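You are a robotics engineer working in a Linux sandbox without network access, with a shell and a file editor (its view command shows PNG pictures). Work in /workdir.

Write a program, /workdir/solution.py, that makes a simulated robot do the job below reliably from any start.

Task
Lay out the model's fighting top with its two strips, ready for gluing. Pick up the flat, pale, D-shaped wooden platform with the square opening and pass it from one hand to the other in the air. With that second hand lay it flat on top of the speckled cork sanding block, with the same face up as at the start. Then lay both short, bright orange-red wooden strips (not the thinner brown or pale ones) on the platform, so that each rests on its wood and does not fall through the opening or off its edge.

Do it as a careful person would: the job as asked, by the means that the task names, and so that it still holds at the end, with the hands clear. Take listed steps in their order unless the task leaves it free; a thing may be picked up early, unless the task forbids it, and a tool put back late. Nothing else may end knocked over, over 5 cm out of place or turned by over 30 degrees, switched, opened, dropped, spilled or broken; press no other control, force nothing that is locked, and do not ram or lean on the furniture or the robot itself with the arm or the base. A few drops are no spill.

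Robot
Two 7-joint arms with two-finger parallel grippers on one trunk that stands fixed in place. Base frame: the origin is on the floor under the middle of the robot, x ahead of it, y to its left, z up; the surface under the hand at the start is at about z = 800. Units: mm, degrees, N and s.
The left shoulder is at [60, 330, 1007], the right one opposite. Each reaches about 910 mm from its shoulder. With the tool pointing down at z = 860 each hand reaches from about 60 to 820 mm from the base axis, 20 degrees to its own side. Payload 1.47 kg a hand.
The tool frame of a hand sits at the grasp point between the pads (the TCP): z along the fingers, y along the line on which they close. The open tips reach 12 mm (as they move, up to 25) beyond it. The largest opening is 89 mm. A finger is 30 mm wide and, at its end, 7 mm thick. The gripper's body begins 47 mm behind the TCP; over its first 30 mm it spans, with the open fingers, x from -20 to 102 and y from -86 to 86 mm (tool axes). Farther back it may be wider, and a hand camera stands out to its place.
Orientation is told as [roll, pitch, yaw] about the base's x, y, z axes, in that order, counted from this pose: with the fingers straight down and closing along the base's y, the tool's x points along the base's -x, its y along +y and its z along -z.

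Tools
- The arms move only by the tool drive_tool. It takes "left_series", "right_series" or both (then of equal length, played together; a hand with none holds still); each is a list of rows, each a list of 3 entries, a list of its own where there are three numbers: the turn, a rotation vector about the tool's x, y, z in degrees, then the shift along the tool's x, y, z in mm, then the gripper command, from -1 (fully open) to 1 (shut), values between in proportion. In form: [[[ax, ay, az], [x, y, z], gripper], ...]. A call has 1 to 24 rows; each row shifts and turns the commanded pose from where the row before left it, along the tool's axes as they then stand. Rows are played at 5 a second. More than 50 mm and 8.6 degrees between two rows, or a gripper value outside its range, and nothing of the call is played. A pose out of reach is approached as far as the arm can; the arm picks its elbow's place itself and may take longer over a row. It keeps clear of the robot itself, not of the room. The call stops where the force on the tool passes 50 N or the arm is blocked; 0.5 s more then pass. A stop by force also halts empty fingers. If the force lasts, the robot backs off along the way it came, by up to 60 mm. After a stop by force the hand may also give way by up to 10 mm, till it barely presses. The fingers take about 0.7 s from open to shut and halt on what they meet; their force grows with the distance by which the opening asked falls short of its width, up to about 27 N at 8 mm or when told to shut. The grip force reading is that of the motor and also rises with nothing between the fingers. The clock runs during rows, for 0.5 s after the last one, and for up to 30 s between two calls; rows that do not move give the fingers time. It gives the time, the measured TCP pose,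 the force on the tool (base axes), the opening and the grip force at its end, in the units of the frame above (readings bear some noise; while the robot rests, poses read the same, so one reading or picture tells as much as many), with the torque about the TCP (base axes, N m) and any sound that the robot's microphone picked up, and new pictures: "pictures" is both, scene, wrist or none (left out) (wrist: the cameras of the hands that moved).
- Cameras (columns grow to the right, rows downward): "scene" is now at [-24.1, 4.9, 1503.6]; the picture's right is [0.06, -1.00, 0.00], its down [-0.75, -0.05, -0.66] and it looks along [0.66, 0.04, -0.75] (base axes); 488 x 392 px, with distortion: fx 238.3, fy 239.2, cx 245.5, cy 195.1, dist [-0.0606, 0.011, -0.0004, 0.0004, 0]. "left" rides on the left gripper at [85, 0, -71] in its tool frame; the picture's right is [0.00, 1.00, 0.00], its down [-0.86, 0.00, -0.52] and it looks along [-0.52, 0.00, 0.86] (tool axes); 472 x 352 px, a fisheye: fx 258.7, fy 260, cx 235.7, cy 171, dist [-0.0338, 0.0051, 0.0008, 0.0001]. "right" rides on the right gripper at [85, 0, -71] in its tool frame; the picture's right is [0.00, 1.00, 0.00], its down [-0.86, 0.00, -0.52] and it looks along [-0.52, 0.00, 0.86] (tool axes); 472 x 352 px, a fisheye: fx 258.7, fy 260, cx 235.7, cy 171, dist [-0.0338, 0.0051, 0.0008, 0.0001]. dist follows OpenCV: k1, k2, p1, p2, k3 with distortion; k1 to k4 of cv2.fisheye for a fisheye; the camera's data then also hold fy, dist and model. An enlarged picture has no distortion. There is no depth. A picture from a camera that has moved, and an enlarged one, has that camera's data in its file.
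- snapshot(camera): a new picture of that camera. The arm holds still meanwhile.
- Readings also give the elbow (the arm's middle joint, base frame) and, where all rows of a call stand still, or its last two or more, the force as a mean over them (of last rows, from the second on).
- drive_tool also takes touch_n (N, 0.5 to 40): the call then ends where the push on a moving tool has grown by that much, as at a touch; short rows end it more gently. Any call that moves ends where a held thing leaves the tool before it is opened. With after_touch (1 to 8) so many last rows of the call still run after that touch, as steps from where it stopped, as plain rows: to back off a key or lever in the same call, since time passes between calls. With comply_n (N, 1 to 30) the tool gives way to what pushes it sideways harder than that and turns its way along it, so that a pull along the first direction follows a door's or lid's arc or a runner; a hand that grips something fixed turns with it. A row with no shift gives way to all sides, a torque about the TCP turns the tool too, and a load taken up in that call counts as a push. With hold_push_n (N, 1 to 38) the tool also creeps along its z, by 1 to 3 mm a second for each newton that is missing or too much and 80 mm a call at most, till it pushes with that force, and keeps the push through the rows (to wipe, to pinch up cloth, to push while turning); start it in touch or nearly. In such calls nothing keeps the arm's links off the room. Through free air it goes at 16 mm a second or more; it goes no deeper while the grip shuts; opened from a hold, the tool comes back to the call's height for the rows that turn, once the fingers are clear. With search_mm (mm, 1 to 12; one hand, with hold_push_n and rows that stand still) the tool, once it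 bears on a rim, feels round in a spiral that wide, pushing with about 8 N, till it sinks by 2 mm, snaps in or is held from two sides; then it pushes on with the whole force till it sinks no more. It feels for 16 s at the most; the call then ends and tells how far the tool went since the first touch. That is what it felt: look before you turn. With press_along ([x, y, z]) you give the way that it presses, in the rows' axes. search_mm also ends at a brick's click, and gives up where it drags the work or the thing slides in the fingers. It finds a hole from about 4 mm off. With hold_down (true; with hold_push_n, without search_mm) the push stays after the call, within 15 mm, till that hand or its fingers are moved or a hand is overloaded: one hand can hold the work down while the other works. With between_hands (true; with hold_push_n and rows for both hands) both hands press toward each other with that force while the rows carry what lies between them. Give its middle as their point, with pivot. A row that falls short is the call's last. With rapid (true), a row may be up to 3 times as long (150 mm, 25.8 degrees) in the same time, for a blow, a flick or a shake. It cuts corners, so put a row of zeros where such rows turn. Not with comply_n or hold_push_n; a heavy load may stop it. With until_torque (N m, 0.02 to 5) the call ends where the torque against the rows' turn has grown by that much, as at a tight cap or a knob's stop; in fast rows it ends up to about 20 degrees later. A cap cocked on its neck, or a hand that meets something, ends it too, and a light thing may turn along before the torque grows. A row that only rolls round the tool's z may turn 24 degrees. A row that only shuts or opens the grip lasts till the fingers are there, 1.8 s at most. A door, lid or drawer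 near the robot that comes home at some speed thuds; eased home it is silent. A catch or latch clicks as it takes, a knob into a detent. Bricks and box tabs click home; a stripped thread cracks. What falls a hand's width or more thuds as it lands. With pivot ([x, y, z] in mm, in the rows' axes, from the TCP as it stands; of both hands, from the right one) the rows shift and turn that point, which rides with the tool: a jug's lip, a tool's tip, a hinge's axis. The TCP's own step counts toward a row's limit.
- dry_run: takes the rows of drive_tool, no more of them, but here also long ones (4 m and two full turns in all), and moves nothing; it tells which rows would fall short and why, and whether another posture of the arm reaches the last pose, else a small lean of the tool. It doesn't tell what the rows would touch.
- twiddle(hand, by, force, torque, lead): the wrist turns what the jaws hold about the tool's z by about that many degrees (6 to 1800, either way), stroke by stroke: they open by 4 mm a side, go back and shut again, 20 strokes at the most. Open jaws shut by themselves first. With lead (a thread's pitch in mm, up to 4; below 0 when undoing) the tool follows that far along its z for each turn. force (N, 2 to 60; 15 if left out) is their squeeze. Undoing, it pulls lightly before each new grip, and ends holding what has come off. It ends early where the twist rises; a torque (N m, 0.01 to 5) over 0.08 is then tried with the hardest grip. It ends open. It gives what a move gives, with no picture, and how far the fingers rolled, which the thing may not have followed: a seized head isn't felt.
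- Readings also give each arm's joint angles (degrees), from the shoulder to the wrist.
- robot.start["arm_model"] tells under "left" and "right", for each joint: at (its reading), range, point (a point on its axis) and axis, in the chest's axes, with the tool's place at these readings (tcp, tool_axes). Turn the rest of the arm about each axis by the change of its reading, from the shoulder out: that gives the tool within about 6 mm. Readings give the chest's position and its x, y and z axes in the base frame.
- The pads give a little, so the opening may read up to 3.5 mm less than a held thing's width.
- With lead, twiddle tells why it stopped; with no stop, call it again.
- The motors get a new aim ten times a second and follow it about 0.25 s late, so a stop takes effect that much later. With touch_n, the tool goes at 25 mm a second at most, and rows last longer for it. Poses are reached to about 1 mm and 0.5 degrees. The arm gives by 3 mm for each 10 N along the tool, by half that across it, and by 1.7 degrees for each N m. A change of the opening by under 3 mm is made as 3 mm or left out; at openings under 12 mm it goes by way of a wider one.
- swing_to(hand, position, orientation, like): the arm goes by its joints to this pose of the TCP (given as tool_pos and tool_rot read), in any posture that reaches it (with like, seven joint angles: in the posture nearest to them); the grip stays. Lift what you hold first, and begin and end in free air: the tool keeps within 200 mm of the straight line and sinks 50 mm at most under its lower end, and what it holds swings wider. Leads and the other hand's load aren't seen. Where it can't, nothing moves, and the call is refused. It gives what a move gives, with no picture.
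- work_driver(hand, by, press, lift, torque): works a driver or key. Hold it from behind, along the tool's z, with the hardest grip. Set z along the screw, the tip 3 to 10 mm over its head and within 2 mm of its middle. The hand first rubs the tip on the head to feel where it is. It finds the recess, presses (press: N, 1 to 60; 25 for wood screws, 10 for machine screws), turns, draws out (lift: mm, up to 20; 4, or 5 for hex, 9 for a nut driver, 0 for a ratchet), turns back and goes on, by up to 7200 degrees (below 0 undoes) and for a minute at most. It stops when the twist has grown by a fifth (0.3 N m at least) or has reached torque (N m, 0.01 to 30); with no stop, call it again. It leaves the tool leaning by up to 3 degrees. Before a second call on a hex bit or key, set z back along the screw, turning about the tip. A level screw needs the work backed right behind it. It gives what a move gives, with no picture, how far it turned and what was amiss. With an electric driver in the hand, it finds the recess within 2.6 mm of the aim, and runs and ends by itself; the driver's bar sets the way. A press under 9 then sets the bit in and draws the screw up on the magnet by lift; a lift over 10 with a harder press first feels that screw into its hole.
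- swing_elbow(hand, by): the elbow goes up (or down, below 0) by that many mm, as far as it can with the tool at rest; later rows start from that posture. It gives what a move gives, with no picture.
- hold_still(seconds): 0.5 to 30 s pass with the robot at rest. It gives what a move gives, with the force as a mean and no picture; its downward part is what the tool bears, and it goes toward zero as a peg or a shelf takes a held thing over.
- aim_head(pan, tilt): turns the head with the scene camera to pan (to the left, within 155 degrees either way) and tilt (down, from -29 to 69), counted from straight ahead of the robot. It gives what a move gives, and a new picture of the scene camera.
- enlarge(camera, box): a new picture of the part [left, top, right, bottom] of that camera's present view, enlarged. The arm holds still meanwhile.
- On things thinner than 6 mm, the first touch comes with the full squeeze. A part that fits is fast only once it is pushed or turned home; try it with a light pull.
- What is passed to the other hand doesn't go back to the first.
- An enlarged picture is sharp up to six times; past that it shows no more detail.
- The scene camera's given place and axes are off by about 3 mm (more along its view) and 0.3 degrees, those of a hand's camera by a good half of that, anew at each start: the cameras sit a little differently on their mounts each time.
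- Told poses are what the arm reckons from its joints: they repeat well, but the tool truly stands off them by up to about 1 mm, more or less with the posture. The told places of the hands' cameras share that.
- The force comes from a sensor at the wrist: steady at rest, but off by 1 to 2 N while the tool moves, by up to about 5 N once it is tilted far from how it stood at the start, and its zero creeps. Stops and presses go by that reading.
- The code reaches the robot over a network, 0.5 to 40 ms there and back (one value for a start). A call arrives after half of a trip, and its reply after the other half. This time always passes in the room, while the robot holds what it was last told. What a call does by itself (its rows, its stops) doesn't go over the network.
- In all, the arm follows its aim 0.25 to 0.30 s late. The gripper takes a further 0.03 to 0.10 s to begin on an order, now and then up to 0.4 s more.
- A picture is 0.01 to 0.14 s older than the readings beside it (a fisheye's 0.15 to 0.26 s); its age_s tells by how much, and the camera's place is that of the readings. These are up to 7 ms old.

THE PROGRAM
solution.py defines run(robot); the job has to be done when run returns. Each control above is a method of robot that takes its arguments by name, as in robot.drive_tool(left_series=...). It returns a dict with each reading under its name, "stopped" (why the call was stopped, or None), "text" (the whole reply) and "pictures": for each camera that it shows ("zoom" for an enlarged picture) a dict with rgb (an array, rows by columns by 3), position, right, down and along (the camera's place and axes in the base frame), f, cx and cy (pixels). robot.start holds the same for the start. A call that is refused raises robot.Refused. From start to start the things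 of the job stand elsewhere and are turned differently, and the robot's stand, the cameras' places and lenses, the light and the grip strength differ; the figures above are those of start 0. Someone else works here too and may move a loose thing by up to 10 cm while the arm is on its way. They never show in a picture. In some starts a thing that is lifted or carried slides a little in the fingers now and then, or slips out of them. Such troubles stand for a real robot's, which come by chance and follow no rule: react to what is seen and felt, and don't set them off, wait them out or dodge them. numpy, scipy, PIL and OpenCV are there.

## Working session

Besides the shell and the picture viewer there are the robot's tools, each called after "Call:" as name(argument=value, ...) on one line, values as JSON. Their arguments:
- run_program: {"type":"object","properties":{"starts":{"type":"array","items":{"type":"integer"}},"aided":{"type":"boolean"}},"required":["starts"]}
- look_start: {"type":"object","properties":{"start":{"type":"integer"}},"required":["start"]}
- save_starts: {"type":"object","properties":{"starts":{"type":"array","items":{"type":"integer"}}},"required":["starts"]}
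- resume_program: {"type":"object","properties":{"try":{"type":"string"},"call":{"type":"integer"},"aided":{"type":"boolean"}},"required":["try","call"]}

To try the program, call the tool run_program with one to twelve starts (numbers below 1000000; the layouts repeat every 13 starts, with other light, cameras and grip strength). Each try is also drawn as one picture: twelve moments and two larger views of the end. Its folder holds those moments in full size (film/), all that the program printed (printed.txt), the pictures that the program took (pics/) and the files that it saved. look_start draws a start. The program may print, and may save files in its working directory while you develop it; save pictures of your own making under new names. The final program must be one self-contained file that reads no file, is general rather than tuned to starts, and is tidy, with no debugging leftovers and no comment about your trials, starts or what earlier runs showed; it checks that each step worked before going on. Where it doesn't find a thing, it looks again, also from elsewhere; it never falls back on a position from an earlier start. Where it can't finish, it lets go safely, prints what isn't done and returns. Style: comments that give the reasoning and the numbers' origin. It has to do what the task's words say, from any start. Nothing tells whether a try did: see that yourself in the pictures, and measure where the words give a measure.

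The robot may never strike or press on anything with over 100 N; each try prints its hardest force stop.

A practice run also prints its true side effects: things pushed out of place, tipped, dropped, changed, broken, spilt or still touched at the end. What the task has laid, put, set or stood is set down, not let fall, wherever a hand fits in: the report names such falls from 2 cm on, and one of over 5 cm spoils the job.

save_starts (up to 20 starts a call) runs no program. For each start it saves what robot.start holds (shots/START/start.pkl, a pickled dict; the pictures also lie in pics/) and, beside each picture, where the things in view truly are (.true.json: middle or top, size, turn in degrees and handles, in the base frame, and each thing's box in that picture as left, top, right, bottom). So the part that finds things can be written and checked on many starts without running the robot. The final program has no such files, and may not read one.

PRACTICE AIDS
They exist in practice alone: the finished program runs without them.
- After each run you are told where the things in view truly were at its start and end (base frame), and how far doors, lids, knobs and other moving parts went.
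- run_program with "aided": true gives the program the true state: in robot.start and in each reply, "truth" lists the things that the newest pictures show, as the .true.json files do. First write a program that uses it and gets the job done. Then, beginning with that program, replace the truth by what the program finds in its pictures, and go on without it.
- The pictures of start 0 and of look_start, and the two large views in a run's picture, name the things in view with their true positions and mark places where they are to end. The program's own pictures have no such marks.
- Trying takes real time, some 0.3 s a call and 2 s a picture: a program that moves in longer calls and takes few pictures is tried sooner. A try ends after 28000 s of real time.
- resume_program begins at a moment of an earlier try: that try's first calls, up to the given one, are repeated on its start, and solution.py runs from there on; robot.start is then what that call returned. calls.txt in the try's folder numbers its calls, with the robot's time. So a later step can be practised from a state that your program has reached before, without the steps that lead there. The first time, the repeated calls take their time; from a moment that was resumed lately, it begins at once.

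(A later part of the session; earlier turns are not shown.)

View /tmp/m.png

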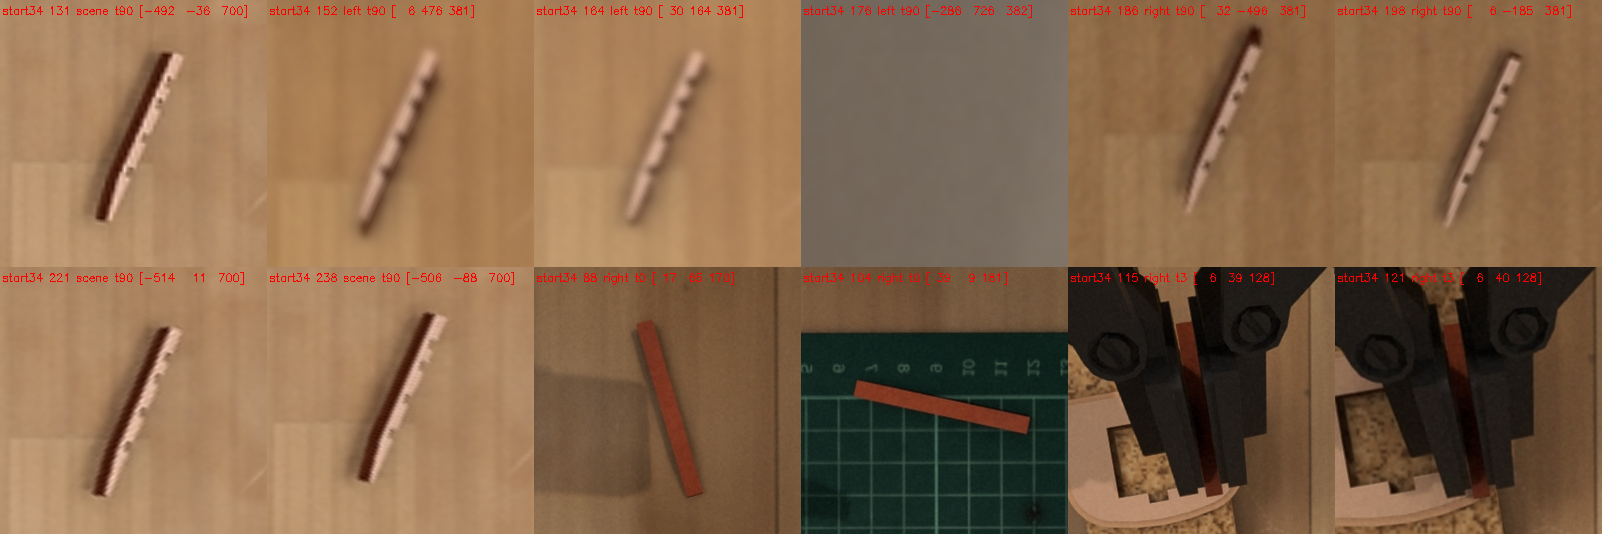

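```bash
cd /workdir; ls; wc -l dev/src/*; cat dev/build.sh; cat dev/src/a_base.py dev/src/b_arm.py
```

```text
__pycache__
dev
pics
runs
shots
solution.py
start0
  120 dev/src/a_base.py
  205 dev/src/b_arm.py
  175 dev/src/c_eyes.py
   62 dev/src/c_truth.py
  207 dev/src/c_vision.py
  374 dev/src/d_job.py
   67 dev/src/z_debug.py
   18 dev/src/z_drop.py
 1228 total
cd /workdir/dev/src; cat a_base.py b_arm.py c_vision.py c_eyes.py d_job.py $1 > /workdir/solution.py; python3 -m py_compile /workdir/solution.py && wc -l /workdir/solution.py
"""Lay out a model's fighting top on the cork block, with its two strips on it.

Units are mm, degrees and N; places are in the robot's base frame.
"""
import itertools
import math
from dataclasses import dataclass, replace

import cv2
import numpy as np
from scipy.spatial.transform import Rotation

UP = np.array([0.0, 0.0, 1.0])
BENCH = 800.0
WIDE_OPEN = 89.0
THIN = 3.0
SIZE = {"platform": (56.6, 73.7, THIN), "block": (110.0, 62.0, 30.0), "strip": (54.0, 5.0, THIN)}
COUNT = {"platform": 1, "block": 1, "strip": 2}
PERIOD = {"platform": 360, "block": 180, "strip": 180}


class Trouble(Exception):
    """A step didn't work; looking again and repeating it may."""


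class Unfinished(Exception):
    """The job can't be finished."""


def sin(degrees):
    return math.sin(math.radians(degrees))


def cos(degrees):
    return math.cos(math.radians(degrees))


def wrap(degrees, period=360.0):
    return (degrees + period / 2) % period - period / 2


def heading(degrees):
    return np.array([cos(degrees), sin(degrees), 0.0])


def bearing(vector):
    return math.degrees(math.atan2(vector[1], vector[0]))


def apart(a, b):
    """Distance as seen from above."""
    return math.hypot(a[0] - b[0], a[1] - b[1])


def at_height(point, z):
    return np.array([point[0], point[1], z])


def turn_between(axes, other):
    return Rotation.from_matrix(axes.T @ other).as_rotvec(degrees=True)


def corners(xs, ys, zs):
    return np.array(list(itertools.product(xs, ys, zs)), float)


@dataclass(frozen=True, eq=False)
class Thing:
    """Something lying flat: the middle of its top face and the heading of its u axis."""
    kind: str
    point: np.ndarray
    yaw: float
    score: float = 0.0

    @property
    def axes(self):
        return np.column_stack([heading(self.yaw), heading(self.yaw + 90), UP])

    def local(self, point):
        return (point - self.point) @ self.axes

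    def margin(self, point):
        """How far a point lies inside the thing's bounding rectangle, seen from above."""
        return (np.array(SIZE[self.kind][:2]) / 2 - abs(self.local(point)[..., :2])).min(axis=-1)

    def hull(self, slack):
        u, v = np.array(SIZE[self.kind][:2]) / 2 + slack
        outline = corners((-u, u), (-v, v), (0,))
        if self.kind == "platform":
            outline = corners((u, -8), (-v, v), (0,)).tolist() + corners((-u,), (-18, 18), (0,)).tolist() \
                + corners((8 - u,), (4 - v, v - 4), (0,)).tolist()
        top = self.point + outline @ self.axes.T
        return np.vstack([top + UP, top - UP * SIZE[self.kind][2]])


@dataclass(frozen=True, eq=False)
class Stance:
    """A tool pose whose fingers close level. They lean by `lean` from straight down
    toward the heading `yaw`, with the hand's camera on the upper side."""
    point: np.ndarray
    yaw: float
    lean: float

    @property
    def axes(self):
        x = cos(self.lean) * heading(self.yaw) + sin(self.lean) * UP
        z = sin(self.lean) * heading(self.yaw) - cos(self.lean) * UP
        return np.column_stack([x, np.cross(z, x), z])

    def shifted(self, shift):
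        return replace(self, point=self.point + shift)

    def behind(self, by):
        return self.shifted(-by * self.axes[:, 2])


def toe(opening):
    """The fingers' lowest corner, in tool axes. The fingers swing on 55 mm links, so
    their tips stand 12 mm beyond the TCP when open and 25 mm when nearly shut."""
    return np.array([-15.0, 0.0, math.sqrt(55 ** 2 - (opening / 2 - 9) ** 2) - 29.7])


class Rig:
    """The robot, with its latest readings."""

    def __init__(self, robot):
        self.robot = robot
        self.now = dict(robot.start)

    def call(self, name, **arguments):
        try:
            reply = getattr(self.robot, name)(**arguments)
        except self.robot.Refused as refusal:
            raise Trouble(f"{name} was refused: {refusal}") from refusal
        self.now.update(reply)
        return reply


class Arm:
    TRAVEL = BENCH + 95
    STEP, TURN = 42.0, 7.5
    ASIDE = 70.0

    def __init__(self, rig, side):
        self.rig, self.side = rig, side
        self.outward = 1 if side == "left" else -1
        self.shoulder = np.array(rig.now["chest position"]) + [60, 330 * self.outward, 0]
        self.facing = rig.now["head pan, tilt"][0]
        self.asked = WIDE_OPEN
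        self.hold = None

    def read(self, name):
        return np.array(self.rig.now[f"{self.side}_{name}"], float)

    def pose(self):
        turned = Rotation.from_euler("xyz", self.read("tool_rot"), degrees=True)
        return self.read("tool_pos"), turned.as_matrix() @ np.diag([-1.0, 1.0, -1.0])

    def stance(self):
        point, axes = self.pose()
        radial = bearing(point - self.shoulder)
        yaw = radial + wrap(bearing(axes[:, 1]) + 90 - radial)
        return Stance(point, yaw, math.degrees(math.atan2(axes[2, 0], -axes[2, 2])))

    def load(self):
        """Where the held thing is, going by the grip."""
        stance = self.stance()
        return Thing(self.hold.kind, stance.point + stance.axes @ self.hold.offset,
                     stance.yaw - self.hold.turn)

    def parts(self):
        """Corner points of the fingers and of the gripper's body, as its camera sees them."""
        (point, axes), opening = self.pose(), float(self.read("width"))
        pad = corners((-17, 17), (-1, 11), (-70, 2))
        knuckle = np.vstack([corners((-10, 10), (0, 16), (-36,)), corners((-10, 10), (0, 32), (-62,))])
        parts = [(part + [0, opening / 2, toe(opening)[2]]) * [1, side, 1]
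                 for part in (pad, knuckle) for side in (1, -1)] + [corners((-20, 40), (-86, 86), (-47,))]
        return [point + part @ axes.T for part in parts]

    def twist(self, stance):
        return wrap(stance.yaw - bearing(stance.point - self.shoulder))

    def stretch(self, stance):
        x, y, z = stance.axes.T @ (self.shoulder - stance.point)
        return math.hypot(math.hypot(x, y) - 76, z + 247)

    def strain(self, stance):
        stretch = self.stretch(stance)
        if stretch > 644:
            return math.inf
        return (max(0, stretch - 560) / 40) ** 2 + (max(0, 235 - stretch) / 40) ** 2 \
            + (max(0, abs(self.twist(stance)) - 60) / 30) ** 2 + stretch / 1000

    def around(self, direction, radius, z):
        return at_height(self.shoulder + radius * heading(direction), z)

    def poses(self, stances, step, turn):
        here, poses = self.stance(), []
        for there in stances:
            yaw = bearing(there.point - self.shoulder) + self.twist(there)
            count = math.ceil(max(np.linalg.norm(there.point - here.point) / step,
                                  math.hypot(yaw - here.yaw, there.lean - here.lean) / turn, 1))
            for part in np.arange(1, count + 1) / count:
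                poses.append(Stance(here.point + part * (there.point - here.point),
                                    here.yaw + part * (yaw - here.yaw),
                                    here.lean + part * (there.lean - here.lean)))
            here = poses[-1]
        return poses

    def rows(self, poses):
        (point, axes), rows = self.pose(), []
        for pose in poses:
            rows.append([turn_between(axes, pose.axes).tolist(),
                         (axes.T @ (pose.point - point)).tolist(), self.command()])
            point, axes = pose.point, pose.axes
        return rows

    def command(self):
        return 1 - 2 * self.asked / WIDE_OPEN

    def play(self, rows, rest=2, **options):
        rows = rows + [[[0, 0, 0], [0, 0, 0], self.command()]] * rest
        return self.rig.call("drive_tool", **{f"{self.side}_series": rows}, **options)["stopped"]

    def can(self, stances):
        poses = self.poses(stances, self.STEP, self.TURN)
        if min(map(self.stretch, poses)) < min(200, *map(self.stretch, (self.stance(), *stances))) - 10:
            return False
        for coarser in (1, 1.5, 2, 3, 4, 6):
            poses = self.poses(stances, self.STEP * coarser, self.TURN * coarser)
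            if len(poses) <= 24:
                reply = self.rig.call("dry_run", **{f"{self.side}_series": self.rows(poses)})
                return "every row is in reach" in reply["text"]
        return False

    def follow(self, stances, step=STEP, **options):
        poses = self.poses(stances, step, self.TURN)
        for first in range(0, len(poses), 22):
            part = poses[first:first + 22]
            slack = 4 + 0.01 * step * len(part)
            stopped = self.play(self.rows(part), **options)
            if stopped and "left the tool" in stopped and not self.hold:
                return self.follow(stances, step, **options)
            self.check_hold()
            point, axes = self.pose()
            if stopped or np.linalg.norm(point - part[-1].point) > slack \
                    or np.linalg.norm(turn_between(axes, part[-1].axes)) > 1:
                raise Trouble(f"the {self.side} hand didn't arrive ({stopped or 'out of reach'})")

    def check_hold(self):
        if self.hold and self.read("width") < self.asked + 1.5:
            kind, self.hold = self.hold.kind, None
            raise Trouble(f"the {kind} left the {self.side} hand")

    def routes(self, goal):
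        here = self.stance()
        if apart(here.point, goal.point) < 20 and abs(wrap(goal.yaw - here.yaw)) < 15:
            yield [goal]
        start, end = (replace(s, point=at_height(s.point, max(s.point[2], self.TRAVEL)))
                      for s in (here, goal))
        yield [start, end, goal]
        middle = (start.point + end.point) / 2
        radius = np.clip(apart(middle, self.shoulder), 380, 460) + 150 * sin(goal.lean)
        easy = self.around(bearing(middle - self.shoulder), radius, middle[2])
        yield [start, replace(start, point=easy), replace(end, point=easy), end, goal]
        if not self.hold:
            easy = at_height(easy, max(easy[2], BENCH + 200))
            yield [start, Stance(easy, start.yaw, 0), Stance(easy, end.yaw, 0), end, goal]

    def route(self, goal, *then):
        return next((route for route in self.routes(goal) if self.can(route + list(then))), None)

    def go(self, goal):
        route = self.route(goal)
        if route is None:
            raise Trouble(f"the {self.side} hand finds no way")
        self.follow(route)

    def set_jaws(self, opening):
        if opening != self.asked:
            self.asked = opening
            self.play([], rest=1)

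    def swing(self, goal):
        here = self.stance()
        if here.point[2] < BENCH + 170:
            radial = here.point - self.shoulder
            clear = self.around(bearing(radial), np.clip(apart(radial, (0, 0)) - 60, 300, 640), BENCH + 190)
            self.follow([here.shifted(UP * max(0, self.TRAVEL - here.point[2])), replace(here, point=clear)])
        radial = bearing(goal.point - self.shoulder)
        like = [-self.outward * radial, -45, 0, 135, 0, 65, self.outward * self.twist(goal)]
        angles = Rotation.from_matrix(goal.axes @ np.diag([-1, 1, -1])).as_euler("xyz", degrees=True)
        stopped = self.rig.call("swing_to", hand=self.side, position=goal.point.tolist(),
                                orientation=angles.tolist(), like=like)["stopped"]
        if stopped:
            raise Trouble(f"the {self.side} hand didn't arrive ({stopped})")

    def park(self, direction=ASIDE):
        direction = self.facing + self.outward * direction
        goal = Stance(self.around(direction, 400, BENCH + 290), direction, 20)
        if np.linalg.norm(self.pose()[0] - goal.point) > 10:
            try:
                self.swing(goal)
            except Trouble:
                self.go(goal)

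    def lower(self, goal, margin=6.0):
        """Down toward `goal` till something bears. Returns how far above `goal` that was."""
        self.play(self.rows(self.poses([goal.shifted(UP * margin)], 5, self.TURN)), touch_n=5)
        height = margin
        for _ in range(4):
            poses = self.poses([goal.shifted(-UP * margin)], 1.2, self.TURN)
            stopped = self.play(self.rows(poses[:24]), rest=0, touch_n=2)
            self.play([])
            self.check_hold()
            before, height = height, self.pose()[0][2] - goal.point[2]
            if height < 1.5 or stopped and abs(before - height) < 0.5:
                break
        return height

    def rise(self, by):
        self.follow([self.stance().shifted(UP * by)], step=20)

    def draw_back(self, by):
        self.follow([self.stance().behind(by)], step=15)
```

```bash
cd /workdir; cat dev/src/c_vision.py
```

```text
def trace(half, spacing):
    """Points round an outline that is symmetric about its u axis, given as its half with
    v >= 0, anticlockwise. Rows of u, v and the outward normal."""
    corners = np.array(half + [(u, -v) for u, v in reversed(half) if v], float)
    rows = []
    for a, b in zip(corners, np.roll(corners, -1, axis=0)):
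        length = np.linalg.norm(b - a)
        normal = np.array([b[1] - a[1], a[0] - b[0]]) / length
        for along in np.arange(spacing / 2, length, spacing):
            rows.append([*(a + (b - a) * along / length), *normal])
    return np.array(rows)


def pattern(edges, inside=()):
    """What a thing should look like: rows of u, v, three weights for the matcher's three
    layers, and the height of the wall that shows below an edge where it faces the camera."""
    count = sum(len(points) for points, _ in edges)
    share = 0.5 if inside else 1.0
    rows = [[u, v, share * nu / count, share * nv / count, 0, wall]
            for points, wall in edges for u, v, nu, nv in points]
    return np.array(rows + [[u, v, 0, 0, share / len(inside), 0] for u, v in inside])


DECK = [(25.9, 34.4), (-6, 34.4), (-13, 33.1), (-17.3, 31), (-19.7, 28.4), (-22.8, 24),
        (-24.8, 13.7), (-25.9, 0)]
OPENING = [(14.1, 15.6), (-14.3, 15.6), (-14.3, 3.75), (-18.3, 3.75)]
PATTERN = {
    "platform": pattern([(trace(DECK, 1.5), -1), (trace(OPENING, 1.5) * [1, 1, -1, -1], 0)]),
    "block": pattern([(trace([(55, 31), (-55, 31)], 2), SIZE["block"][2])],
                     [(u, v) for u in range(-48, 49, 6) for v in range(-24, 25, 6)]),
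}


def blur(image, sigma):
    return cv2.GaussianBlur(image, (0, 0), sigma)


def shrink(mask, cells):
    return cv2.erode(mask, np.ones((2 * round(cells) + 1,) * 2))


def lookup(image, pixels):
    """Interpolated values at an array (rows by columns by 2) of pixel places; 0 outside."""
    return cv2.remap(image, pixels.astype(np.float32), None, cv2.INTER_LINEAR)


def best_fit(score, spread):
    """Cross-entropy search for the parameters, near zero, that maximise `score`."""
    dice = np.random.default_rng(0)
    best, spread = np.zeros(len(spread)), np.array(spread, float)
    for _ in range(20):
        trials = best + spread * dice.standard_normal((300, len(best)))
        elite = trials[np.argsort(-score(trials))[:24]]
        best, spread = elite.mean(axis=0), 0.4 * spread + 0.7 * elite.std(axis=0)
    return best


class View:
    def __init__(self, picture):
        self.lens = picture
        self.rgb = np.asarray(picture["rgb"], np.float32)
        self.eye = np.array(picture["position"], float)
        self.axes = np.column_stack([picture[name] for name in ("right", "down", "along")])
        self.size = np.array(self.rgb.shape[1::-1])

    def project(self, points):
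        x, y, z = np.moveaxis((points - self.eye) @ self.axes, -1, 0)
        lens, radius = self.lens, np.hypot(x, y) + 1e-9
        slope = radius / np.maximum(z, 1e-3)
        if lens.get("model") == "fisheye":
            slope = np.arctan2(radius, z)
            slope = slope * np.polyval([*lens["dist"][::-1], 1], slope ** 2)
        elif "dist" in lens:
            k1, k2, _, _, k3 = lens["dist"]
            slope = slope * np.polyval([k3, k2, k1, 1], np.minimum(slope, 2) ** 2)
        return np.stack([lens["cx"] + lens["f"] * slope * x / radius,
                         lens["cy"] + lens.get("fy", lens["f"]) * slope * y / radius], axis=-1)

    def along_ray(self, points, z):
        """Where the lines of sight through these points reach the height z."""
        return self.eye + (points - self.eye) * (z - self.eye[2]) / (points[..., 2:] - self.eye[2])

    def shows(self, points):
        pixels = self.project(points)
        return ((pixels > 2) & (pixels < self.size - 3)).all(axis=-1)


class Plan:
    """A view redrawn as a map of the level plane through `centre`, at `mm` per cell."""

    def __init__(self, view, centre, radius, mm):
        self.view, self.centre, self.mm = view, centre, mm
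        self.middle = round(radius / mm)
        steps = np.arange(-self.middle, self.middle + 1) * mm
        x, y = np.meshgrid(steps, steps)
        points = centre + np.stack([x, y, 0 * x], axis=-1)
        self.shown = view.shows(points).astype(np.float32)
        colours = blur(lookup(view.rgb, view.project(points)), 0.8)
        red, green, blue = np.moveaxis(np.log(colours + 4), -1, 0)
        self.red, self.blue, self.light = red - green, blue - green, green

    def place(self, column, row):
        return self.centre + (np.array([column, row, self.middle]) - self.middle) * self.mm

    def cells(self, points):
        return (self.view.along_ray(points, self.centre[2]) - self.centre)[..., :2] / self.mm + self.middle

    def hide(self, points):
        cv2.fillConvexPoly(self.shown, cv2.convexHull(self.cells(points).round().astype(np.int32)), 0)

    def speckle(self):
        dy, dx = np.gradient(blur(self.light, 0.5 / self.mm), self.mm)
        xx, yy, xy = (blur(product, 2 / self.mm) for product in (dx * dx, dy * dy, dx * dy))
        least = np.sqrt(np.maximum((xx + yy) / 2 - np.hypot((xx - yy) / 2, xy), 0))
        return np.clip((least - 0.006) / 0.012, 0, 1) * (blur(self.red, 2 / self.mm) > 0.12)

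    def strips(self):
        lit = (self.red + self.light > math.log(45)) & (self.shown > 0)
        count, labels, stats, _ = cv2.connectedComponentsWithStats(((self.red > 0.52) & lit).astype(np.uint8))
        strips = []
        for label in range(1, count):
            if stats[label, cv2.CC_STAT_AREA] * self.mm ** 2 < 100:
                continue
            rows, columns = np.nonzero(labels == label)
            spreads, axes = np.linalg.eigh(np.cov(columns, rows))
            width, length = np.sqrt(12 * np.maximum(spreads, 0)) * self.mm
            redness = np.percentile(self.red[rows, columns], 70)
            self.blobs = getattr(self, "blobs", []) + [(self.place(columns.mean(), rows.mean()), length, width, redness, np.median(self.blue[rows, columns]))]
            orange = 0.58 < redness < 1 and np.median(self.blue[rows, columns]) < -0.2
            if orange and 46 < length < 62 and 2.5 < width < 10:
                strips.append(Thing("strip", self.place(columns.mean(), rows.mean()),
                                    bearing(axes[:, 1]), 1.0))
        return strips

    def bare_bench(self):
        tints = np.dstack([self.red, self.blue, 0.35 * self.light])
        contrast = cv2.morphologyEx(tints, cv2.MORPH_GRADIENT, np.ones((5, 5))).max(axis=2)
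        wood = (self.red > 0.1) & (contrast < 0.15) & (self.shown > 0)
        return wood & (self.light > np.percentile(self.light * wood, 95) - 0.5)


class Matcher:
    def __init__(self, kind, plan):
        self.kind, self.plan, self.pattern = kind, plan, PATTERN[kind]
        if kind == "platform":
            tint, sigma, step = plan.blue + np.minimum(plan.red, 0), max(1.0, 0.4 / plan.mm), 0.04
            fill = 0 * tint
        else:
            tint, sigma, step = -plan.blue, 1.5 / plan.mm, 0.05
            fill = 2 * plan.speckle() - 1
        slope = -np.dstack(np.gradient(blur(tint, sigma))[::-1]) * 2.5 * sigma / step
        slope /= np.sqrt(1 + (slope ** 2).sum(axis=2, keepdims=True))
        self.shown = shrink(plan.shown, 1.5 * sigma + 1)
        slope *= (cv2.dilate(plan.red, np.ones((5, 5))) > 0)[..., None]
        self.layers = (np.dstack([slope, fill]) * self.shown[..., None]).astype(np.float32)

    def search(self, count=2):
        half = math.ceil(np.hypot(*self.pattern[:, :2].T).max() / self.plan.mm) + 1
        layers = cv2.copyMakeBorder(self.layers, half, half, half, half, cv2.BORDER_CONSTANT)
        best = np.full(self.shown.shape, -1, np.float32)
        yaws = np.zeros_like(best)
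        for yaw in range(0, PERIOD[self.kind], 5):
            turn = np.array([[cos(yaw), sin(yaw)], [-sin(yaw), cos(yaw)]])
            columns, rows = np.round(self.pattern[:, :2] @ turn / self.plan.mm + half).astype(int).T
            stencil = np.zeros((2 * half + 1, 2 * half + 1, 3), np.float32)
            np.add.at(stencil, (rows, columns),
                      np.column_stack([self.pattern[:, 2:4] @ turn, self.pattern[:, 4]]))
            score = cv2.matchTemplate(layers, stencil, cv2.TM_CCORR)
            yaws[score > best] = yaw
            best = np.maximum(best, score)
        things = []
        for _ in range(count):
            column, row = cv2.minMaxLoc(best)[3]
            things.append(Thing(self.kind, self.plan.place(column, row), float(yaws[row, column])))
            cv2.circle(best, (column, row), half // 2, -1, -1)
        return things

    def support(self, points, axes):
        """For poses (n by 3, n by 3 by 3): how well they fit, and the share that is in view."""
        flat = axes[:, :, :2].transpose(0, 2, 1)
        places = points[:, None] + self.pattern[:, :2] @ flat
        weights = self.pattern[:, 2:4] @ flat
        facing = ((self.plan.view.eye - places) * weights).sum(axis=2) > 0
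        cells = self.plan.cells(places - (facing * self.pattern[:, 5])[..., None] * axes[:, None, :, 2])
        weights[..., 2] = self.pattern[:, 4]
        return (lookup(self.layers, cells) * weights).sum(axis=(1, 2)), \
            lookup(self.shown, cells) @ np.linalg.norm(self.pattern[:, 2:5], axis=1)

    def fit(self, thing, spread, yaw=0.0, pivot=None):
        """The thing at its best fit, and its pitch there. `spread` tells how far to seek along
        and about axes that head toward `yaw` and pass through `pivot`."""
        frame = Thing(self.kind, thing.point if pivot is None else pivot, yaw)

        def poses(changes):
            turns = Rotation.from_rotvec(changes[:, 3:] @ frame.axes.T, degrees=True).as_matrix()
            pivots = frame.point + changes[:, :3] @ frame.axes.T
            return pivots + turns @ (thing.point - frame.point), turns @ thing.axes

        change = best_fit(lambda changes: self.support(*poses(changes))[0], spread)
        points, axes = poses(change[None])
        (hits,), (shown,) = self.support(points, axes)
        self.last = (round(float(shown), 2), change.round(1))
        pivot = frame.point + frame.axes @ change[:3]
        point = points[0] - pivot + self.plan.view.along_ray(pivot, frame.point[2])
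        return Thing(self.kind, point, thing.yaw + change[5], float(hits / max(shown, 0.33))), change[4]
```

```bash
cd /workdir; cat dev/src/c_eyes.py
```

```text
class Eyes:
    """Finds the things of the job and remembers where those lie that no hand holds."""

    TILE = 230.0
    RADIUS = {"platform": 80.0, "block": 105.0, "strip": 65.0}
    TOP = {"platform": BENCH + 4.5, "block": BENCH + 30, "strip": BENCH + 4.5}
    LIKELY = 0.5
    SURE = {"platform": 0.6, "block": 0.7, "strip": 0.0}

    def __init__(self, rig, arms):
        self.rig, self.arms = rig, arms
        self.pan, self.tilt = rig.now["head pan, tilt"]
        self.known = []
        self.hint = at_height(650 * heading(self.pan), BENCH)
        self.bench = None

    def all(self, kind):
        return [thing for thing in self.known if thing.kind == kind]

    def missing(self, kind):
        held = sum(arm.hold is not None and arm.hold.kind == kind for arm in self.arms)
        return len(self.all(kind)) + held < COUNT[kind]

    def forget(self, thing):
        """A thing has moved; whatever lay on or under it may have moved too."""
        self.known = [other for other in self.known if apart(other.point, thing.point) > 60]
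        self.hint = at_height(thing.point, BENCH)

    def snapshot(self, camera):
        return View(self.rig.call("snapshot", camera=camera)["pictures"][camera])

    def enlarge(self, camera, whole, point, radius):
        ring = whole.project(point + radius * np.array([heading(a) for a in range(0, 360, 30)]))
        low = np.clip(np.minimum(ring.min(axis=0), ring.mean(axis=0) - whole.size / 24), 0, whole.size)
        high = np.clip(np.maximum(ring.max(axis=0), ring.mean(axis=0) + whole.size / 24), 0, whole.size)
        if (high - low).min() < 20 or (high - low > 0.8 * whole.size).any():
            return whole
        box = [int(edge) for edge in (*low, *high)]
        return View(self.rig.call("enlarge", camera=camera, box=box)["pictures"]["zoom"])

    def plan(self, camera, view, centre, radius, mm):
        plan = Plan(view, centre, radius, mm)
        for arm in self.arms:
            if arm.side == camera:
                for part in arm.parts():
                    plan.hide(part)
        return plan

    def sightings(self, camera, view, kind, centre, radius):
        """Whatever looks like a thing of this kind with its top at the height of `centre`."""
        plan = self.plan(camera, view, centre, radius, max(radius / 190, 1.0 if kind == "block" else 0))
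        loads = [arm.load() for arm in self.arms if arm.hold and arm.side == camera]
        for thing in loads + self.all({"block": "platform", "platform": "strip"}.get(kind)):
            plan.hide(thing.hull(1.5))
        if kind == "strip":
            return plan.strips()
        matcher = Matcher(kind, plan)
        spread = [1.5, 1.5, 0.02 * (view.eye - centre)[2], 0, 0, 3] if kind == "platform" \
            else [6, 6, 0, 0, 0, 4]
        return [matcher.fit(guess, spread)[0] for guess in matcher.search()]

    def confirm(self, camera, view, thing):
        """The thing as a close view shows it, or None if it isn't there."""
        best, seen = self.LIKELY, None
        for other in self.sightings(camera, view, thing.kind, thing.point, self.RADIUS[thing.kind]):
            turn = wrap(other.yaw - thing.yaw, PERIOD[thing.kind])
            distance = apart(other.point, thing.point)
            merit = other.score - distance / 200 - abs(turn) / 900
            if distance < 35 and merit > best:
                best, seen = merit, replace(other, yaw=thing.yaw + turn)
        return seen

    def measure(self, arm, thing, *beside):
        """Look at a known thing, and those beside it, with the camera of a hand that is near."""
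        view = self.enlarge(arm.side, self.snapshot(arm.side), thing.point, self.RADIUS[thing.kind])
        seen = [self.confirm(arm.side, view, each) for each in (thing, *beside)]
        self.known = [each for each in self.known if each not in (thing, *beside)]
        for each, found in zip((thing, *beside), seen):
            if not found:
                self.forget(each)
                raise Trouble(f"the {each.kind} isn't where it was")
        self.known += seen
        if abs(seen[0].yaw - thing.yaw) > 15:
            raise Trouble(f"the {thing.kind} has turned")
        return seen[0]

    def measure_hold(self, arm):
        """The grip as it is now: the thing may have slid along the pads or tipped between them."""
        grip, stance, load = arm.hold, arm.stance(), arm.load()
        view = self.enlarge(arm.side, self.snapshot(arm.side), load.point, 55)
        pivot = at_height(stance.point + stance.axes @ toe(grip.width), load.point[2])
        matcher = Matcher("platform", self.plan(arm.side, view, load.point, 60, 0.5))
        fits = [matcher.fit(load, [4, 1.5, 2, 0, tip, 0], stance.yaw, pivot) for tip in (0, 8, 20)]
        dprint('   hold fits', [(round(f[0].score, 2), round(float(f[1]), 1)) for f in fits])
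        seen, pitch = max(fits, key=lambda fit: fit[0].score - 0.05 * (fit[1] != 0))
        if seen.score < self.SURE["platform"]:
            raise Trouble(f"the platform sits askew in the {arm.side} hand")
        offset = (seen.point - stance.point) @ stance.axes * [1, 0, 1]
        return replace(grip, offset=offset, lean=stance.lean + pitch)

    def cork_shows(self, arm):
        """Whether the opening of the held platform shows cork in all its corners."""
        load = arm.load()
        plan = Plan(self.enlarge(arm.side, self.snapshot(arm.side), load.point, 40), load.point, 25, 0.5)
        places = load.point + corners((-8, 0, 8), (-9, 0, 9), (0,)) @ load.axes.T
        dprint('   cork', lookup(plan.speckle().astype(np.float32), plan.cells(places)[None]).round(2))
        return lookup(plan.speckle().astype(np.float32), plan.cells(places)[None]).min() > 0.7

    def lookouts(self):
        """The cameras to search with, each named once it stands in a new place."""
        yield "scene"
        for arm in sorted(self.arms, key=lambda arm: apart(arm.shoulder, self.hint)):
            for direction in () if arm.hold else (20, -20, arm.ASIDE):
                arm.park(direction)
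                yield arm.side
        for turn in (40, -40):
            self.rig.call("aim_head", pan=self.pan + turn, tilt=self.tilt)
            yield "scene"

    def tiles(self, whole):
        """Overlapping patches of the bench in view and in reach, the likeliest first."""
        steps = np.arange(-4, 5) * 320.0
        frame = Thing("block", self.hint, self.pan)
        centres = [centre for centre in frame.point + corners(steps, steps, (0,)) @ frame.axes.T
                   if min(apart(centre, arm.shoulder) for arm in self.arms) < 1000
                   and centre @ heading(self.pan) > 100
                   and whole.shows(centre + corners((-80, 80), (-80, 80), (0,))).any()]
        return sorted(centres, key=lambda centre: apart(centre, self.hint))

    def settled(self, thing, view):
        """A sighting assumes the bench's height; its line of sight may end on something higher."""
        for base in self.all("platform") + self.all("block"):
            point = view.along_ray(thing.point, base.point[2] + THIN)
            if thing.kind not in (base.kind, "block") and base.margin(point) > 0:
                return replace(thing, point=point)
        return thing

    def search(self, enough):
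        """Look for all that is missing till `enough()`. Returns whether that came true."""
        if abs(self.rig.now["head pan, tilt"][0] - self.pan) > 5:
            self.rig.call("aim_head", pan=self.pan, tilt=self.tilt)
        for count, camera in enumerate(self.lookouts()):
            whole = self.snapshot(camera)
            if count == 0 and not any(arm.hold for arm in self.arms):
                self.bench = Plan(whole, at_height(500 * heading(self.pan), BENCH), 600, 3)
            for centre in self.tiles(whole):
                if any(map(self.missing, COUNT)) and (apart(centre, self.hint) < 500 or not enough()):
                    self.search_tile(camera, whole, centre)
            if enough():
                return True
        return False

    def search_tile(self, camera, whole, centre):
        view, new = self.enlarge(camera, whole, centre, self.TILE), []
        for kind in filter(self.missing, COUNT):
            for guess in self.sightings(camera, view, kind, at_height(centre, self.TOP[kind]), self.TILE):
                fresh = all(apart(whole.along_ray(guess.point, other.point[2]), other.point) > 25
                            for other in self.all(kind))
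                if fresh and self.missing(kind) and guess.score > self.LIKELY + 0.05:
                    close = self.enlarge(camera, whole, guess.point, self.RADIUS[kind])
                    seen = self.confirm(camera, close, guess)
                    if seen and seen.score > self.SURE[kind]:
                        new.append(seen)
                        self.known.append(seen)
        for thing in new:
            self.known[self.known.index(thing)] = self.settled(thing, whole)

    def free_spots(self):
        """Places on the bare bench with 75 mm of it all round."""
        clearance = cv2.distanceTransform(self.bench.bare_bench().astype(np.uint8), cv2.DIST_L2, 5)
        rows, columns = np.nonzero(clearance[::10, ::10] * self.bench.mm > 75)
        spots = [self.bench.place(10 * column, 10 * row) for row, column in zip(rows, columns)]
        return [spot for spot in spots if all(thing.margin(spot) < -75 for thing in self.known)]
```

```bash
cd /workdir; cat dev/src/d_job.py
```

```text
@dataclass(frozen=True, eq=False)
class Grip:
    kind: str
    purpose: str
    turn: float
    lean: float
    offset: np.ndarray
    width: float
    opening: float
    ask: float
    cost: float = 0.0

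    def stance(self, point, yaw):
        stance = Stance(point, yaw + self.turn, self.lean)
        return stance.shifted(-stance.axes @ self.offset)

    def fits(self, reading):
        return abs(reading - self.width) < 3


def make_grip(kind, purpose, turn, lean, ahead, width, opening, ask, depth=0.0, cost=0.0):
    offset = toe(width) + [ahead, 0, THIN + depth] @ Stance(np.zeros(3), 0, lean).axes
    return Grip(kind, purpose, turn, lean, offset, width, opening, ask, cost)


def patch_middle(lean):
    return min(15.0, (cos(lean) ** 2 - sin(lean) ** 2) / max(sin(lean) * cos(lean), 1e-3))


PASSING_GRIPS = [make_grip("platform", "pass", 0, 58, 7.0, 73.7, 84, 69),
                 make_grip("platform", "pass", 180, 58, 23.5, 73.7, 84, 69, cost=0.5)]
CARRYING_GRIPS = [make_grip("platform", "carry", turn, lean, patch_middle(lean) - 5 * cos(turn),
                            73.7, 84, 69, cost=lean / 30)
                  for lean in (20, 32, 45, 55) for turn in (0, 180)] \
    + [make_grip("platform", "carry", turn, lean, patch_middle(lean), 56.6, 66, 52, cost=1 + lean / 30)
       for lean in (20, 32, 45, 55) for turn in (90, -90)]
STRIP_GRIPS = [make_grip("strip", "carry", turn, lean, patch_middle(lean), 5, 20, 0, cost=lean / 25)
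               for lean in (0, 15, 30, 45, 60) for turn in (0, 180)]
RAKES = [make_grip("strip", "rake", turn, lean, -14, 16, 16, 16, cost=7 + lean / 15)
         for lean in (30, 38, 45, 55) for turn in (90, -90)]


def taking_grip(given):
    giver_ahead = (Stance(np.zeros(3), 0, given.lean).axes @ (given.offset - toe(given.width)))[0]
    least, most = (26.0, 30.0) if given.turn == 0 else (9.5, 15.0)
    ahead = max(least, 32.5 - giver_ahead)
    if ahead > most:
        raise Trouble("the first hand leaves no room on the platform")
    return make_grip("platform", "carry", 180 - given.turn, 60, ahead, 73.7, 85, 69, depth=7)


class Job:
    HOVER = 55.0
    PASS_HEIGHT = BENCH + 75
    SEAT = 23.5
    REGRIP = 10.0
    UNDERSIDE = np.vstack([corners((-15,), (-50, 0, 50), (-30, -10)), corners((-20,), (-86, 0, 86), (-47, -77)),
                           corners((-45,), (0,), (-130, -170))])

    def __init__(self, robot):
        self.rig = Rig(robot)
        self.arms = [Arm(self.rig, side) for side in ("left", "right")]
        self.eyes = Eyes(self.rig, self.arms)
        self.taker = self.block = None
        self.passed = self.laid = False

    def other(self, arm):
        return self.arms[arm is self.arms[0]]

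    def holder(self):
        return next((arm for arm in self.arms if arm.hold), None)

    def find(self, kind, wanted=lambda thing: True):
        def found():
            return [thing for thing in self.eyes.all(kind) if wanted(thing)]

        if not found():
            for arm in self.arms:
                if not arm.hold:
                    arm.park()
            if self.holder():
                self.stand_aside(self.holder())
            if not self.eyes.search(found):
                raise Unfinished(f"the {kind} is nowhere to be seen")
        return max(found(), key=lambda thing: thing.point[2])

    def approach(self, options):
        """options: (cost, arm, hover stance, later stances, payload)"""
        options = sorted((option for option in options if option[0] < math.inf), key=lambda option: option[0])
        for _, arm, hover, then, payload in options[:12]:
            for each in self.arms:
                if not each.hold:
                    each.park()
            route = arm.route(hover, *then)
            if route:
                arm.follow(route)
                return arm, payload
        raise Trouble("no hand finds a way")

    def size_up_block(self):
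        """The head places things to 2 cm only, so a free hand takes a close look at the block."""
        if self.find("block") is not self.block:
            self.block, options = self.find("block"), []
            for arm in self.arms:
                yaw = bearing(self.block.point - arm.shoulder)
                for lean, ahead in ((30, 55), (55, 105)) if not arm.hold else ():
                    stance = Stance(self.block.point + 100 * UP - ahead * heading(yaw), yaw, lean)
                    options.append((arm.strain(stance) + lean / 30, arm, stance, [], None))
            arm, _ = self.approach(options)
            self.block = self.eyes.measure(arm, self.block)
        return self.block

    def crowding(self, stance, grip):
        """A penalty where the hand would bear on the block."""
        tips = corners((-15, 15), (-grip.opening / 2 - 7, grip.opening / 2 + 7), (toe(grip.opening)[2],))
        points = stance.point + np.vstack([tips, self.UNDERSIDE]) @ stance.axes.T
        return 20 * ((self.block.margin(points) > -8) & (points[:, 2] < self.block.point[2] + 10)).any()

    def reach_for(self, thing, choices):
        options = []
        for cost, arm, grip in choices:
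            stance = grip.stance(thing.point, thing.yaw)
            cost += grip.cost + arm.strain(stance) + self.crowding(stance, grip) * (thing.point[2] < BENCH + 20)
            options.append((cost, arm, stance.shifted(UP * self.HOVER), [stance], grip))
        arm, grip = self.approach(options)
        arm.set_jaws(WIDE_OPEN)
        thing = self.eyes.measure(arm, thing)
        stance = grip.stance(thing.point, thing.yaw)
        swing = (toe(grip.width) - toe(grip.opening))[2] * cos(grip.lean)
        arm.asked = grip.opening
        arm.follow([stance.shifted(UP * 30)], step=10)
        height = arm.lower(stance.shifted(-UP * swing))
        if height > 8:
            raise Trouble(f"something is in the way of the {arm.side} hand")
        arm.follow([stance.shifted(UP * (max(height, -3.5) + 0.3))])
        return arm, grip, thing

    def take(self, arm, grip, thing):
        arm.set_jaws(grip.ask)
        if not grip.fits(arm.read("width")):
            arm.set_jaws(grip.opening)
            raise Trouble(f"the {arm.side} hand missed the {thing.kind}")
        arm.hold = grip
        self.eyes.known.remove(thing)
        arm.rise(self.HOVER)

    def rake(self, arm, grip, strip):
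        way = -heading(arm.stance().yaw)
        for pull in range(30, 130, 10):
            if min(arm.strain(plain.stance(strip.point + way * pull, strip.yaw)) for plain in STRIP_GRIPS) < 2:
                break
        arm.follow([arm.stance().shifted(UP * 0.3 + way * (pull + 9))], step=4, touch_n=10)
        self.eyes.known[self.eyes.known.index(strip)] = replace(strip, point=strip.point + way * pull)
        arm.follow([arm.stance().shifted(UP * self.HOVER - way * 25)], step=15)

    def set_down(self, arm, point, yaw, supported=lambda: True):
        grip = arm.hold
        stance = grip.stance(point, yaw)
        arm.follow([stance.shifted(UP * 25)], step=15)
        height = arm.lower(stance, margin=9)
        if not (supported() and -7 < height < 12):
            raise Trouble(f"the {grip.kind} doesn't come to rest where it should")
        arm.rise(0.8)
        arm.hold = None
        self.eyes.known.append(Thing(grip.kind, point, yaw))
        arm.set_jaws(grip.width + 10)
        arm.rise(self.HOVER)
        arm.set_jaws(WIDE_OPEN)

    def put_aside(self, arm):
        """Set the held thing down on the bare bench, where it is easy to take up again."""
        grips = PASSING_GRIPS if arm.hold.kind == "platform" else STRIP_GRIPS
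        options, here = [], arm.stance()
        for spot in self.eyes.free_spots():
            point = spot + UP * THIN
            for twist in range(-90, 91, 30):
                yaw = bearing(point - arm.shoulder) + twist - arm.hold.turn
                stance = arm.hold.stance(point, yaw)
                again = min(grip.cost + arm.strain(grip.stance(point, yaw)) for grip in grips)
                cost = arm.strain(stance) + 2 * again + self.crowding(stance, arm.hold) \
                    + apart(point, here.point) / 100 + abs(wrap(stance.yaw - here.yaw)) / 90
                options.append((cost, arm, stance.shifted(UP * self.HOVER), [stance], (point, yaw)))
        self.set_down(arm, *self.approach(options)[1])

    def stand_aside(self, arm):
        """Take a loaded hand out of the head's view, keeping it over the bench."""
        options = []
        for spot in self.eyes.free_spots():
            stance = Stance(at_height(spot, arm.TRAVEL), bearing(spot - arm.shoulder), arm.hold.lean)
            aside = arm.outward * (bearing(spot) - bearing(self.eyes.hint))
            options.append((arm.strain(stance) + abs(aside - 35) / 5, arm, stance, [], None))
        self.approach(options)

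    def layings(self, arm, grip, block):
        """Options for laying the platform on the block."""
        for turn in range(0, 360, 45):
            yaw = block.yaw + turn
            straddles = (turn + grip.turn) % 180 == 0 and grip.width > SIZE["block"][1]
            point = block.point + UP * THIN + (0 if straddles else 5) * heading(yaw + grip.turn)
            stance = grip.stance(point, yaw)
            cost = arm.strain(stance) + (0 if straddles else 10 if turn % 90 else 8)
            yield cost, arm, stance.shifted(UP * 40), [stance], (point, yaw)

    def pass_platform(self):
        block = self.size_up_block()
        if not self.holder():
            choices = []
            for arm in self.arms:
                if arm is not self.taker:
                    lay = min(way[0] for way in self.layings(self.other(arm), taking_grip(PASSING_GRIPS[0]), block))
                    choices += [(lay, arm, grip) for grip in PASSING_GRIPS]
                    choices += [(lay + 12, arm, grip) for grip in CARRYING_GRIPS]
            self.take(*self.reach_for(self.find("platform"), choices))
        giver = self.holder()
        if giver.hold.purpose != "pass":
            return self.put_aside(giver)
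        taker, grip = self.other(giver), taking_grip(giver.hold)
        options, here = [], giver.load().point
        for spot in self.eyes.free_spots():
            point = at_height(spot, self.PASS_HEIGHT)
            for across in range(-30, 31, 15):
                yaw = -90 * giver.outward + across - giver.hold.turn
                stance = giver.hold.stance(point, yaw)
                cost = giver.strain(stance) + taker.strain(grip.stance(point, yaw)) \
                    + (apart(point, here) + apart(point, block.point)) / 150
                options.append((cost, giver, stance, [], (point, yaw)))
        _, (point, yaw) = self.approach(options)
        taker.asked = grip.opening
        taker.go(grip.stance(point, yaw).behind(70))
        giver.hold = self.eyes.measure_hold(giver)
        grip = taking_grip(giver.hold)
        giver.follow([giver.hold.stance(point, yaw)])
        stance = grip.stance(point, yaw)
        taker.follow([stance.behind(40)], step=20)
        taker.follow([stance], step=5, touch_n=5)
        taker.set_jaws(grip.ask)
        if not grip.fits(taker.read("width")):
            taker.set_jaws(grip.opening)
            raise Trouble("the second hand missed the platform")
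        taker.hold, giver.hold, self.taker = grip, None, taker
        giver.set_jaws(WIDE_OPEN)
        giver.draw_back(70)
        taker.check_hold()
        self.passed = True

    def lay_platform(self):
        arm, block = self.taker, self.size_up_block()
        if not arm.hold:
            choices = [(min(way[0] for way in self.layings(arm, grip, block)), arm, grip)
                       for grip in CARRYING_GRIPS]
            self.take(*self.reach_for(self.find("platform"), choices))
        _, (point, yaw) = self.approach(self.layings(arm, arm.hold, block))
        arm.hold = self.eyes.measure_hold(arm)
        self.set_down(arm, point, yaw, lambda: self.eyes.cork_shows(arm) or self.eyes.forget(block))
        self.laid = True
        self.eyes.measure(arm, self.find("platform"), block)
        self.block = self.find("block")

    def seat(self, platform, side):
        return platform.point + platform.axes @ [1.5, side * self.SEAT, THIN]

    def seatings(self, arm, grip, platform, side):
        """Options for laying a strip on its seat: either end may point forward."""
        for turn in (0, 180):
            stance = grip.stance(self.seat(platform, side), platform.yaw + turn)
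            yield arm.strain(stance), arm, stance.shifted(UP * 40), [stance], turn

    def side_of(self, strip, platform):
        """The side of the opening on which a strip lies securely, or 0."""
        u, v, _ = platform.local(strip.point)
        secure = abs(u) < 14 and 18 < abs(v) < 32 and abs(wrap(strip.yaw - platform.yaw, 180)) < 25
        return int(np.sign(v)) if secure else 0

    def lay_strip(self, platform, side):
        if not self.holder():
            strip = self.find("strip", lambda strip: not self.side_of(strip, platform))
            choices = [(min(self.REGRIP, *(way[0] for way in self.seatings(arm, grip, platform, side))), arm, grip)
                       for arm in self.arms for grip in STRIP_GRIPS]
            choices += [(0, arm, rake) for arm in self.arms for rake in RAKES
                        if abs(arm.twist(rake.stance(strip.point, strip.yaw))) < 60]
            arm, grip, strip = self.reach_for(strip, choices)
            if grip.purpose == "rake":
                return self.rake(arm, grip, strip)
            self.take(arm, grip, strip)
        arm = self.holder()
        options = list(self.seatings(arm, arm.hold, platform, side))
        if min(option[0] for option in options) > self.REGRIP:
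            return self.put_aside(arm)
        _, turn = self.approach(options)
        platform = self.eyes.measure(arm, platform)
        self.set_down(arm, self.seat(platform, side), platform.yaw + turn,
                      lambda: apart(self.eyes.measure(arm, platform).point, platform.point) < 5)
        platform = self.find("platform")
        self.eyes.measure(arm, platform, *(strip for strip in self.eyes.all("strip")
                                           if platform.margin(strip.point) > 0))

    def step(self):
        """Do the next thing that is due. Returns what that was, or None if nothing is left."""
        if not self.passed:
            self.due = "passing the platform, laying it and laying the strips"
            self.pass_platform()
            return True
        if self.laid:
            block, platform = self.find("block"), self.find("platform")
            self.laid = platform.point[2] > block.point[2] and block.margin(platform.point) > 12
        if not self.laid:
            self.due = "laying the platform and the strips"
            if self.holder() and self.holder().hold.kind == "strip":
                self.put_aside(self.holder())
            self.lay_platform()
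            return True
        free = {1, -1} - {self.side_of(strip, platform) for strip in self.eyes.all("strip")}
        if free:
            self.due = f"laying {len(free)} of the strips"
            self.lay_strip(platform, max(free))
        return bool(free)

    def back_off(self):
        for arm in self.arms:
            arm.check_hold()
        for arm in self.arms:
            if not arm.hold and arm.pose()[0][2] < arm.TRAVEL + 10:
                arm.draw_back(60)
            if not arm.hold:
                arm.asked = WIDE_OPEN
                arm.park()
        for arm in self.arms:
            if arm.hold and arm.pose()[0][2] < arm.TRAVEL - 20:
                arm.rise(arm.TRAVEL - arm.pose()[0][2])

    def do(self):
        in_a_row = 0
        for _ in range(30):
            try:
                if in_a_row:
                    self.back_off()
                    if in_a_row % 2 == 0 and self.holder():
                        self.put_aside(self.holder())
                        self.back_off()
                    if in_a_row % 3 == 0:
                        self.eyes.known = []
                if not self.step():
                    return
                in_a_row = 0
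            except Trouble as trouble:
                print(f"Trying again: {trouble}.")
                in_a_row += 1
                if in_a_row > 8:
                    break
        raise Unfinished("repeated tries didn't help")

    def leave(self):
        """Let go of what is held, on the bench, and take both hands away."""
        for _ in range(3):
            try:
                self.back_off()
                if self.holder():
                    self.put_aside(self.holder())
                    self.back_off()
                return
            except Trouble as trouble:
                print(f"While clearing the hands: {trouble}.")


def run(robot):
    job = Job(robot)
    try:
        job.do()
        print("Done: the platform lies on the block with both strips on it.")
    except Unfinished as reason:
        print(f"Not done: {job.due}; {reason}.")
    job.leave()
```

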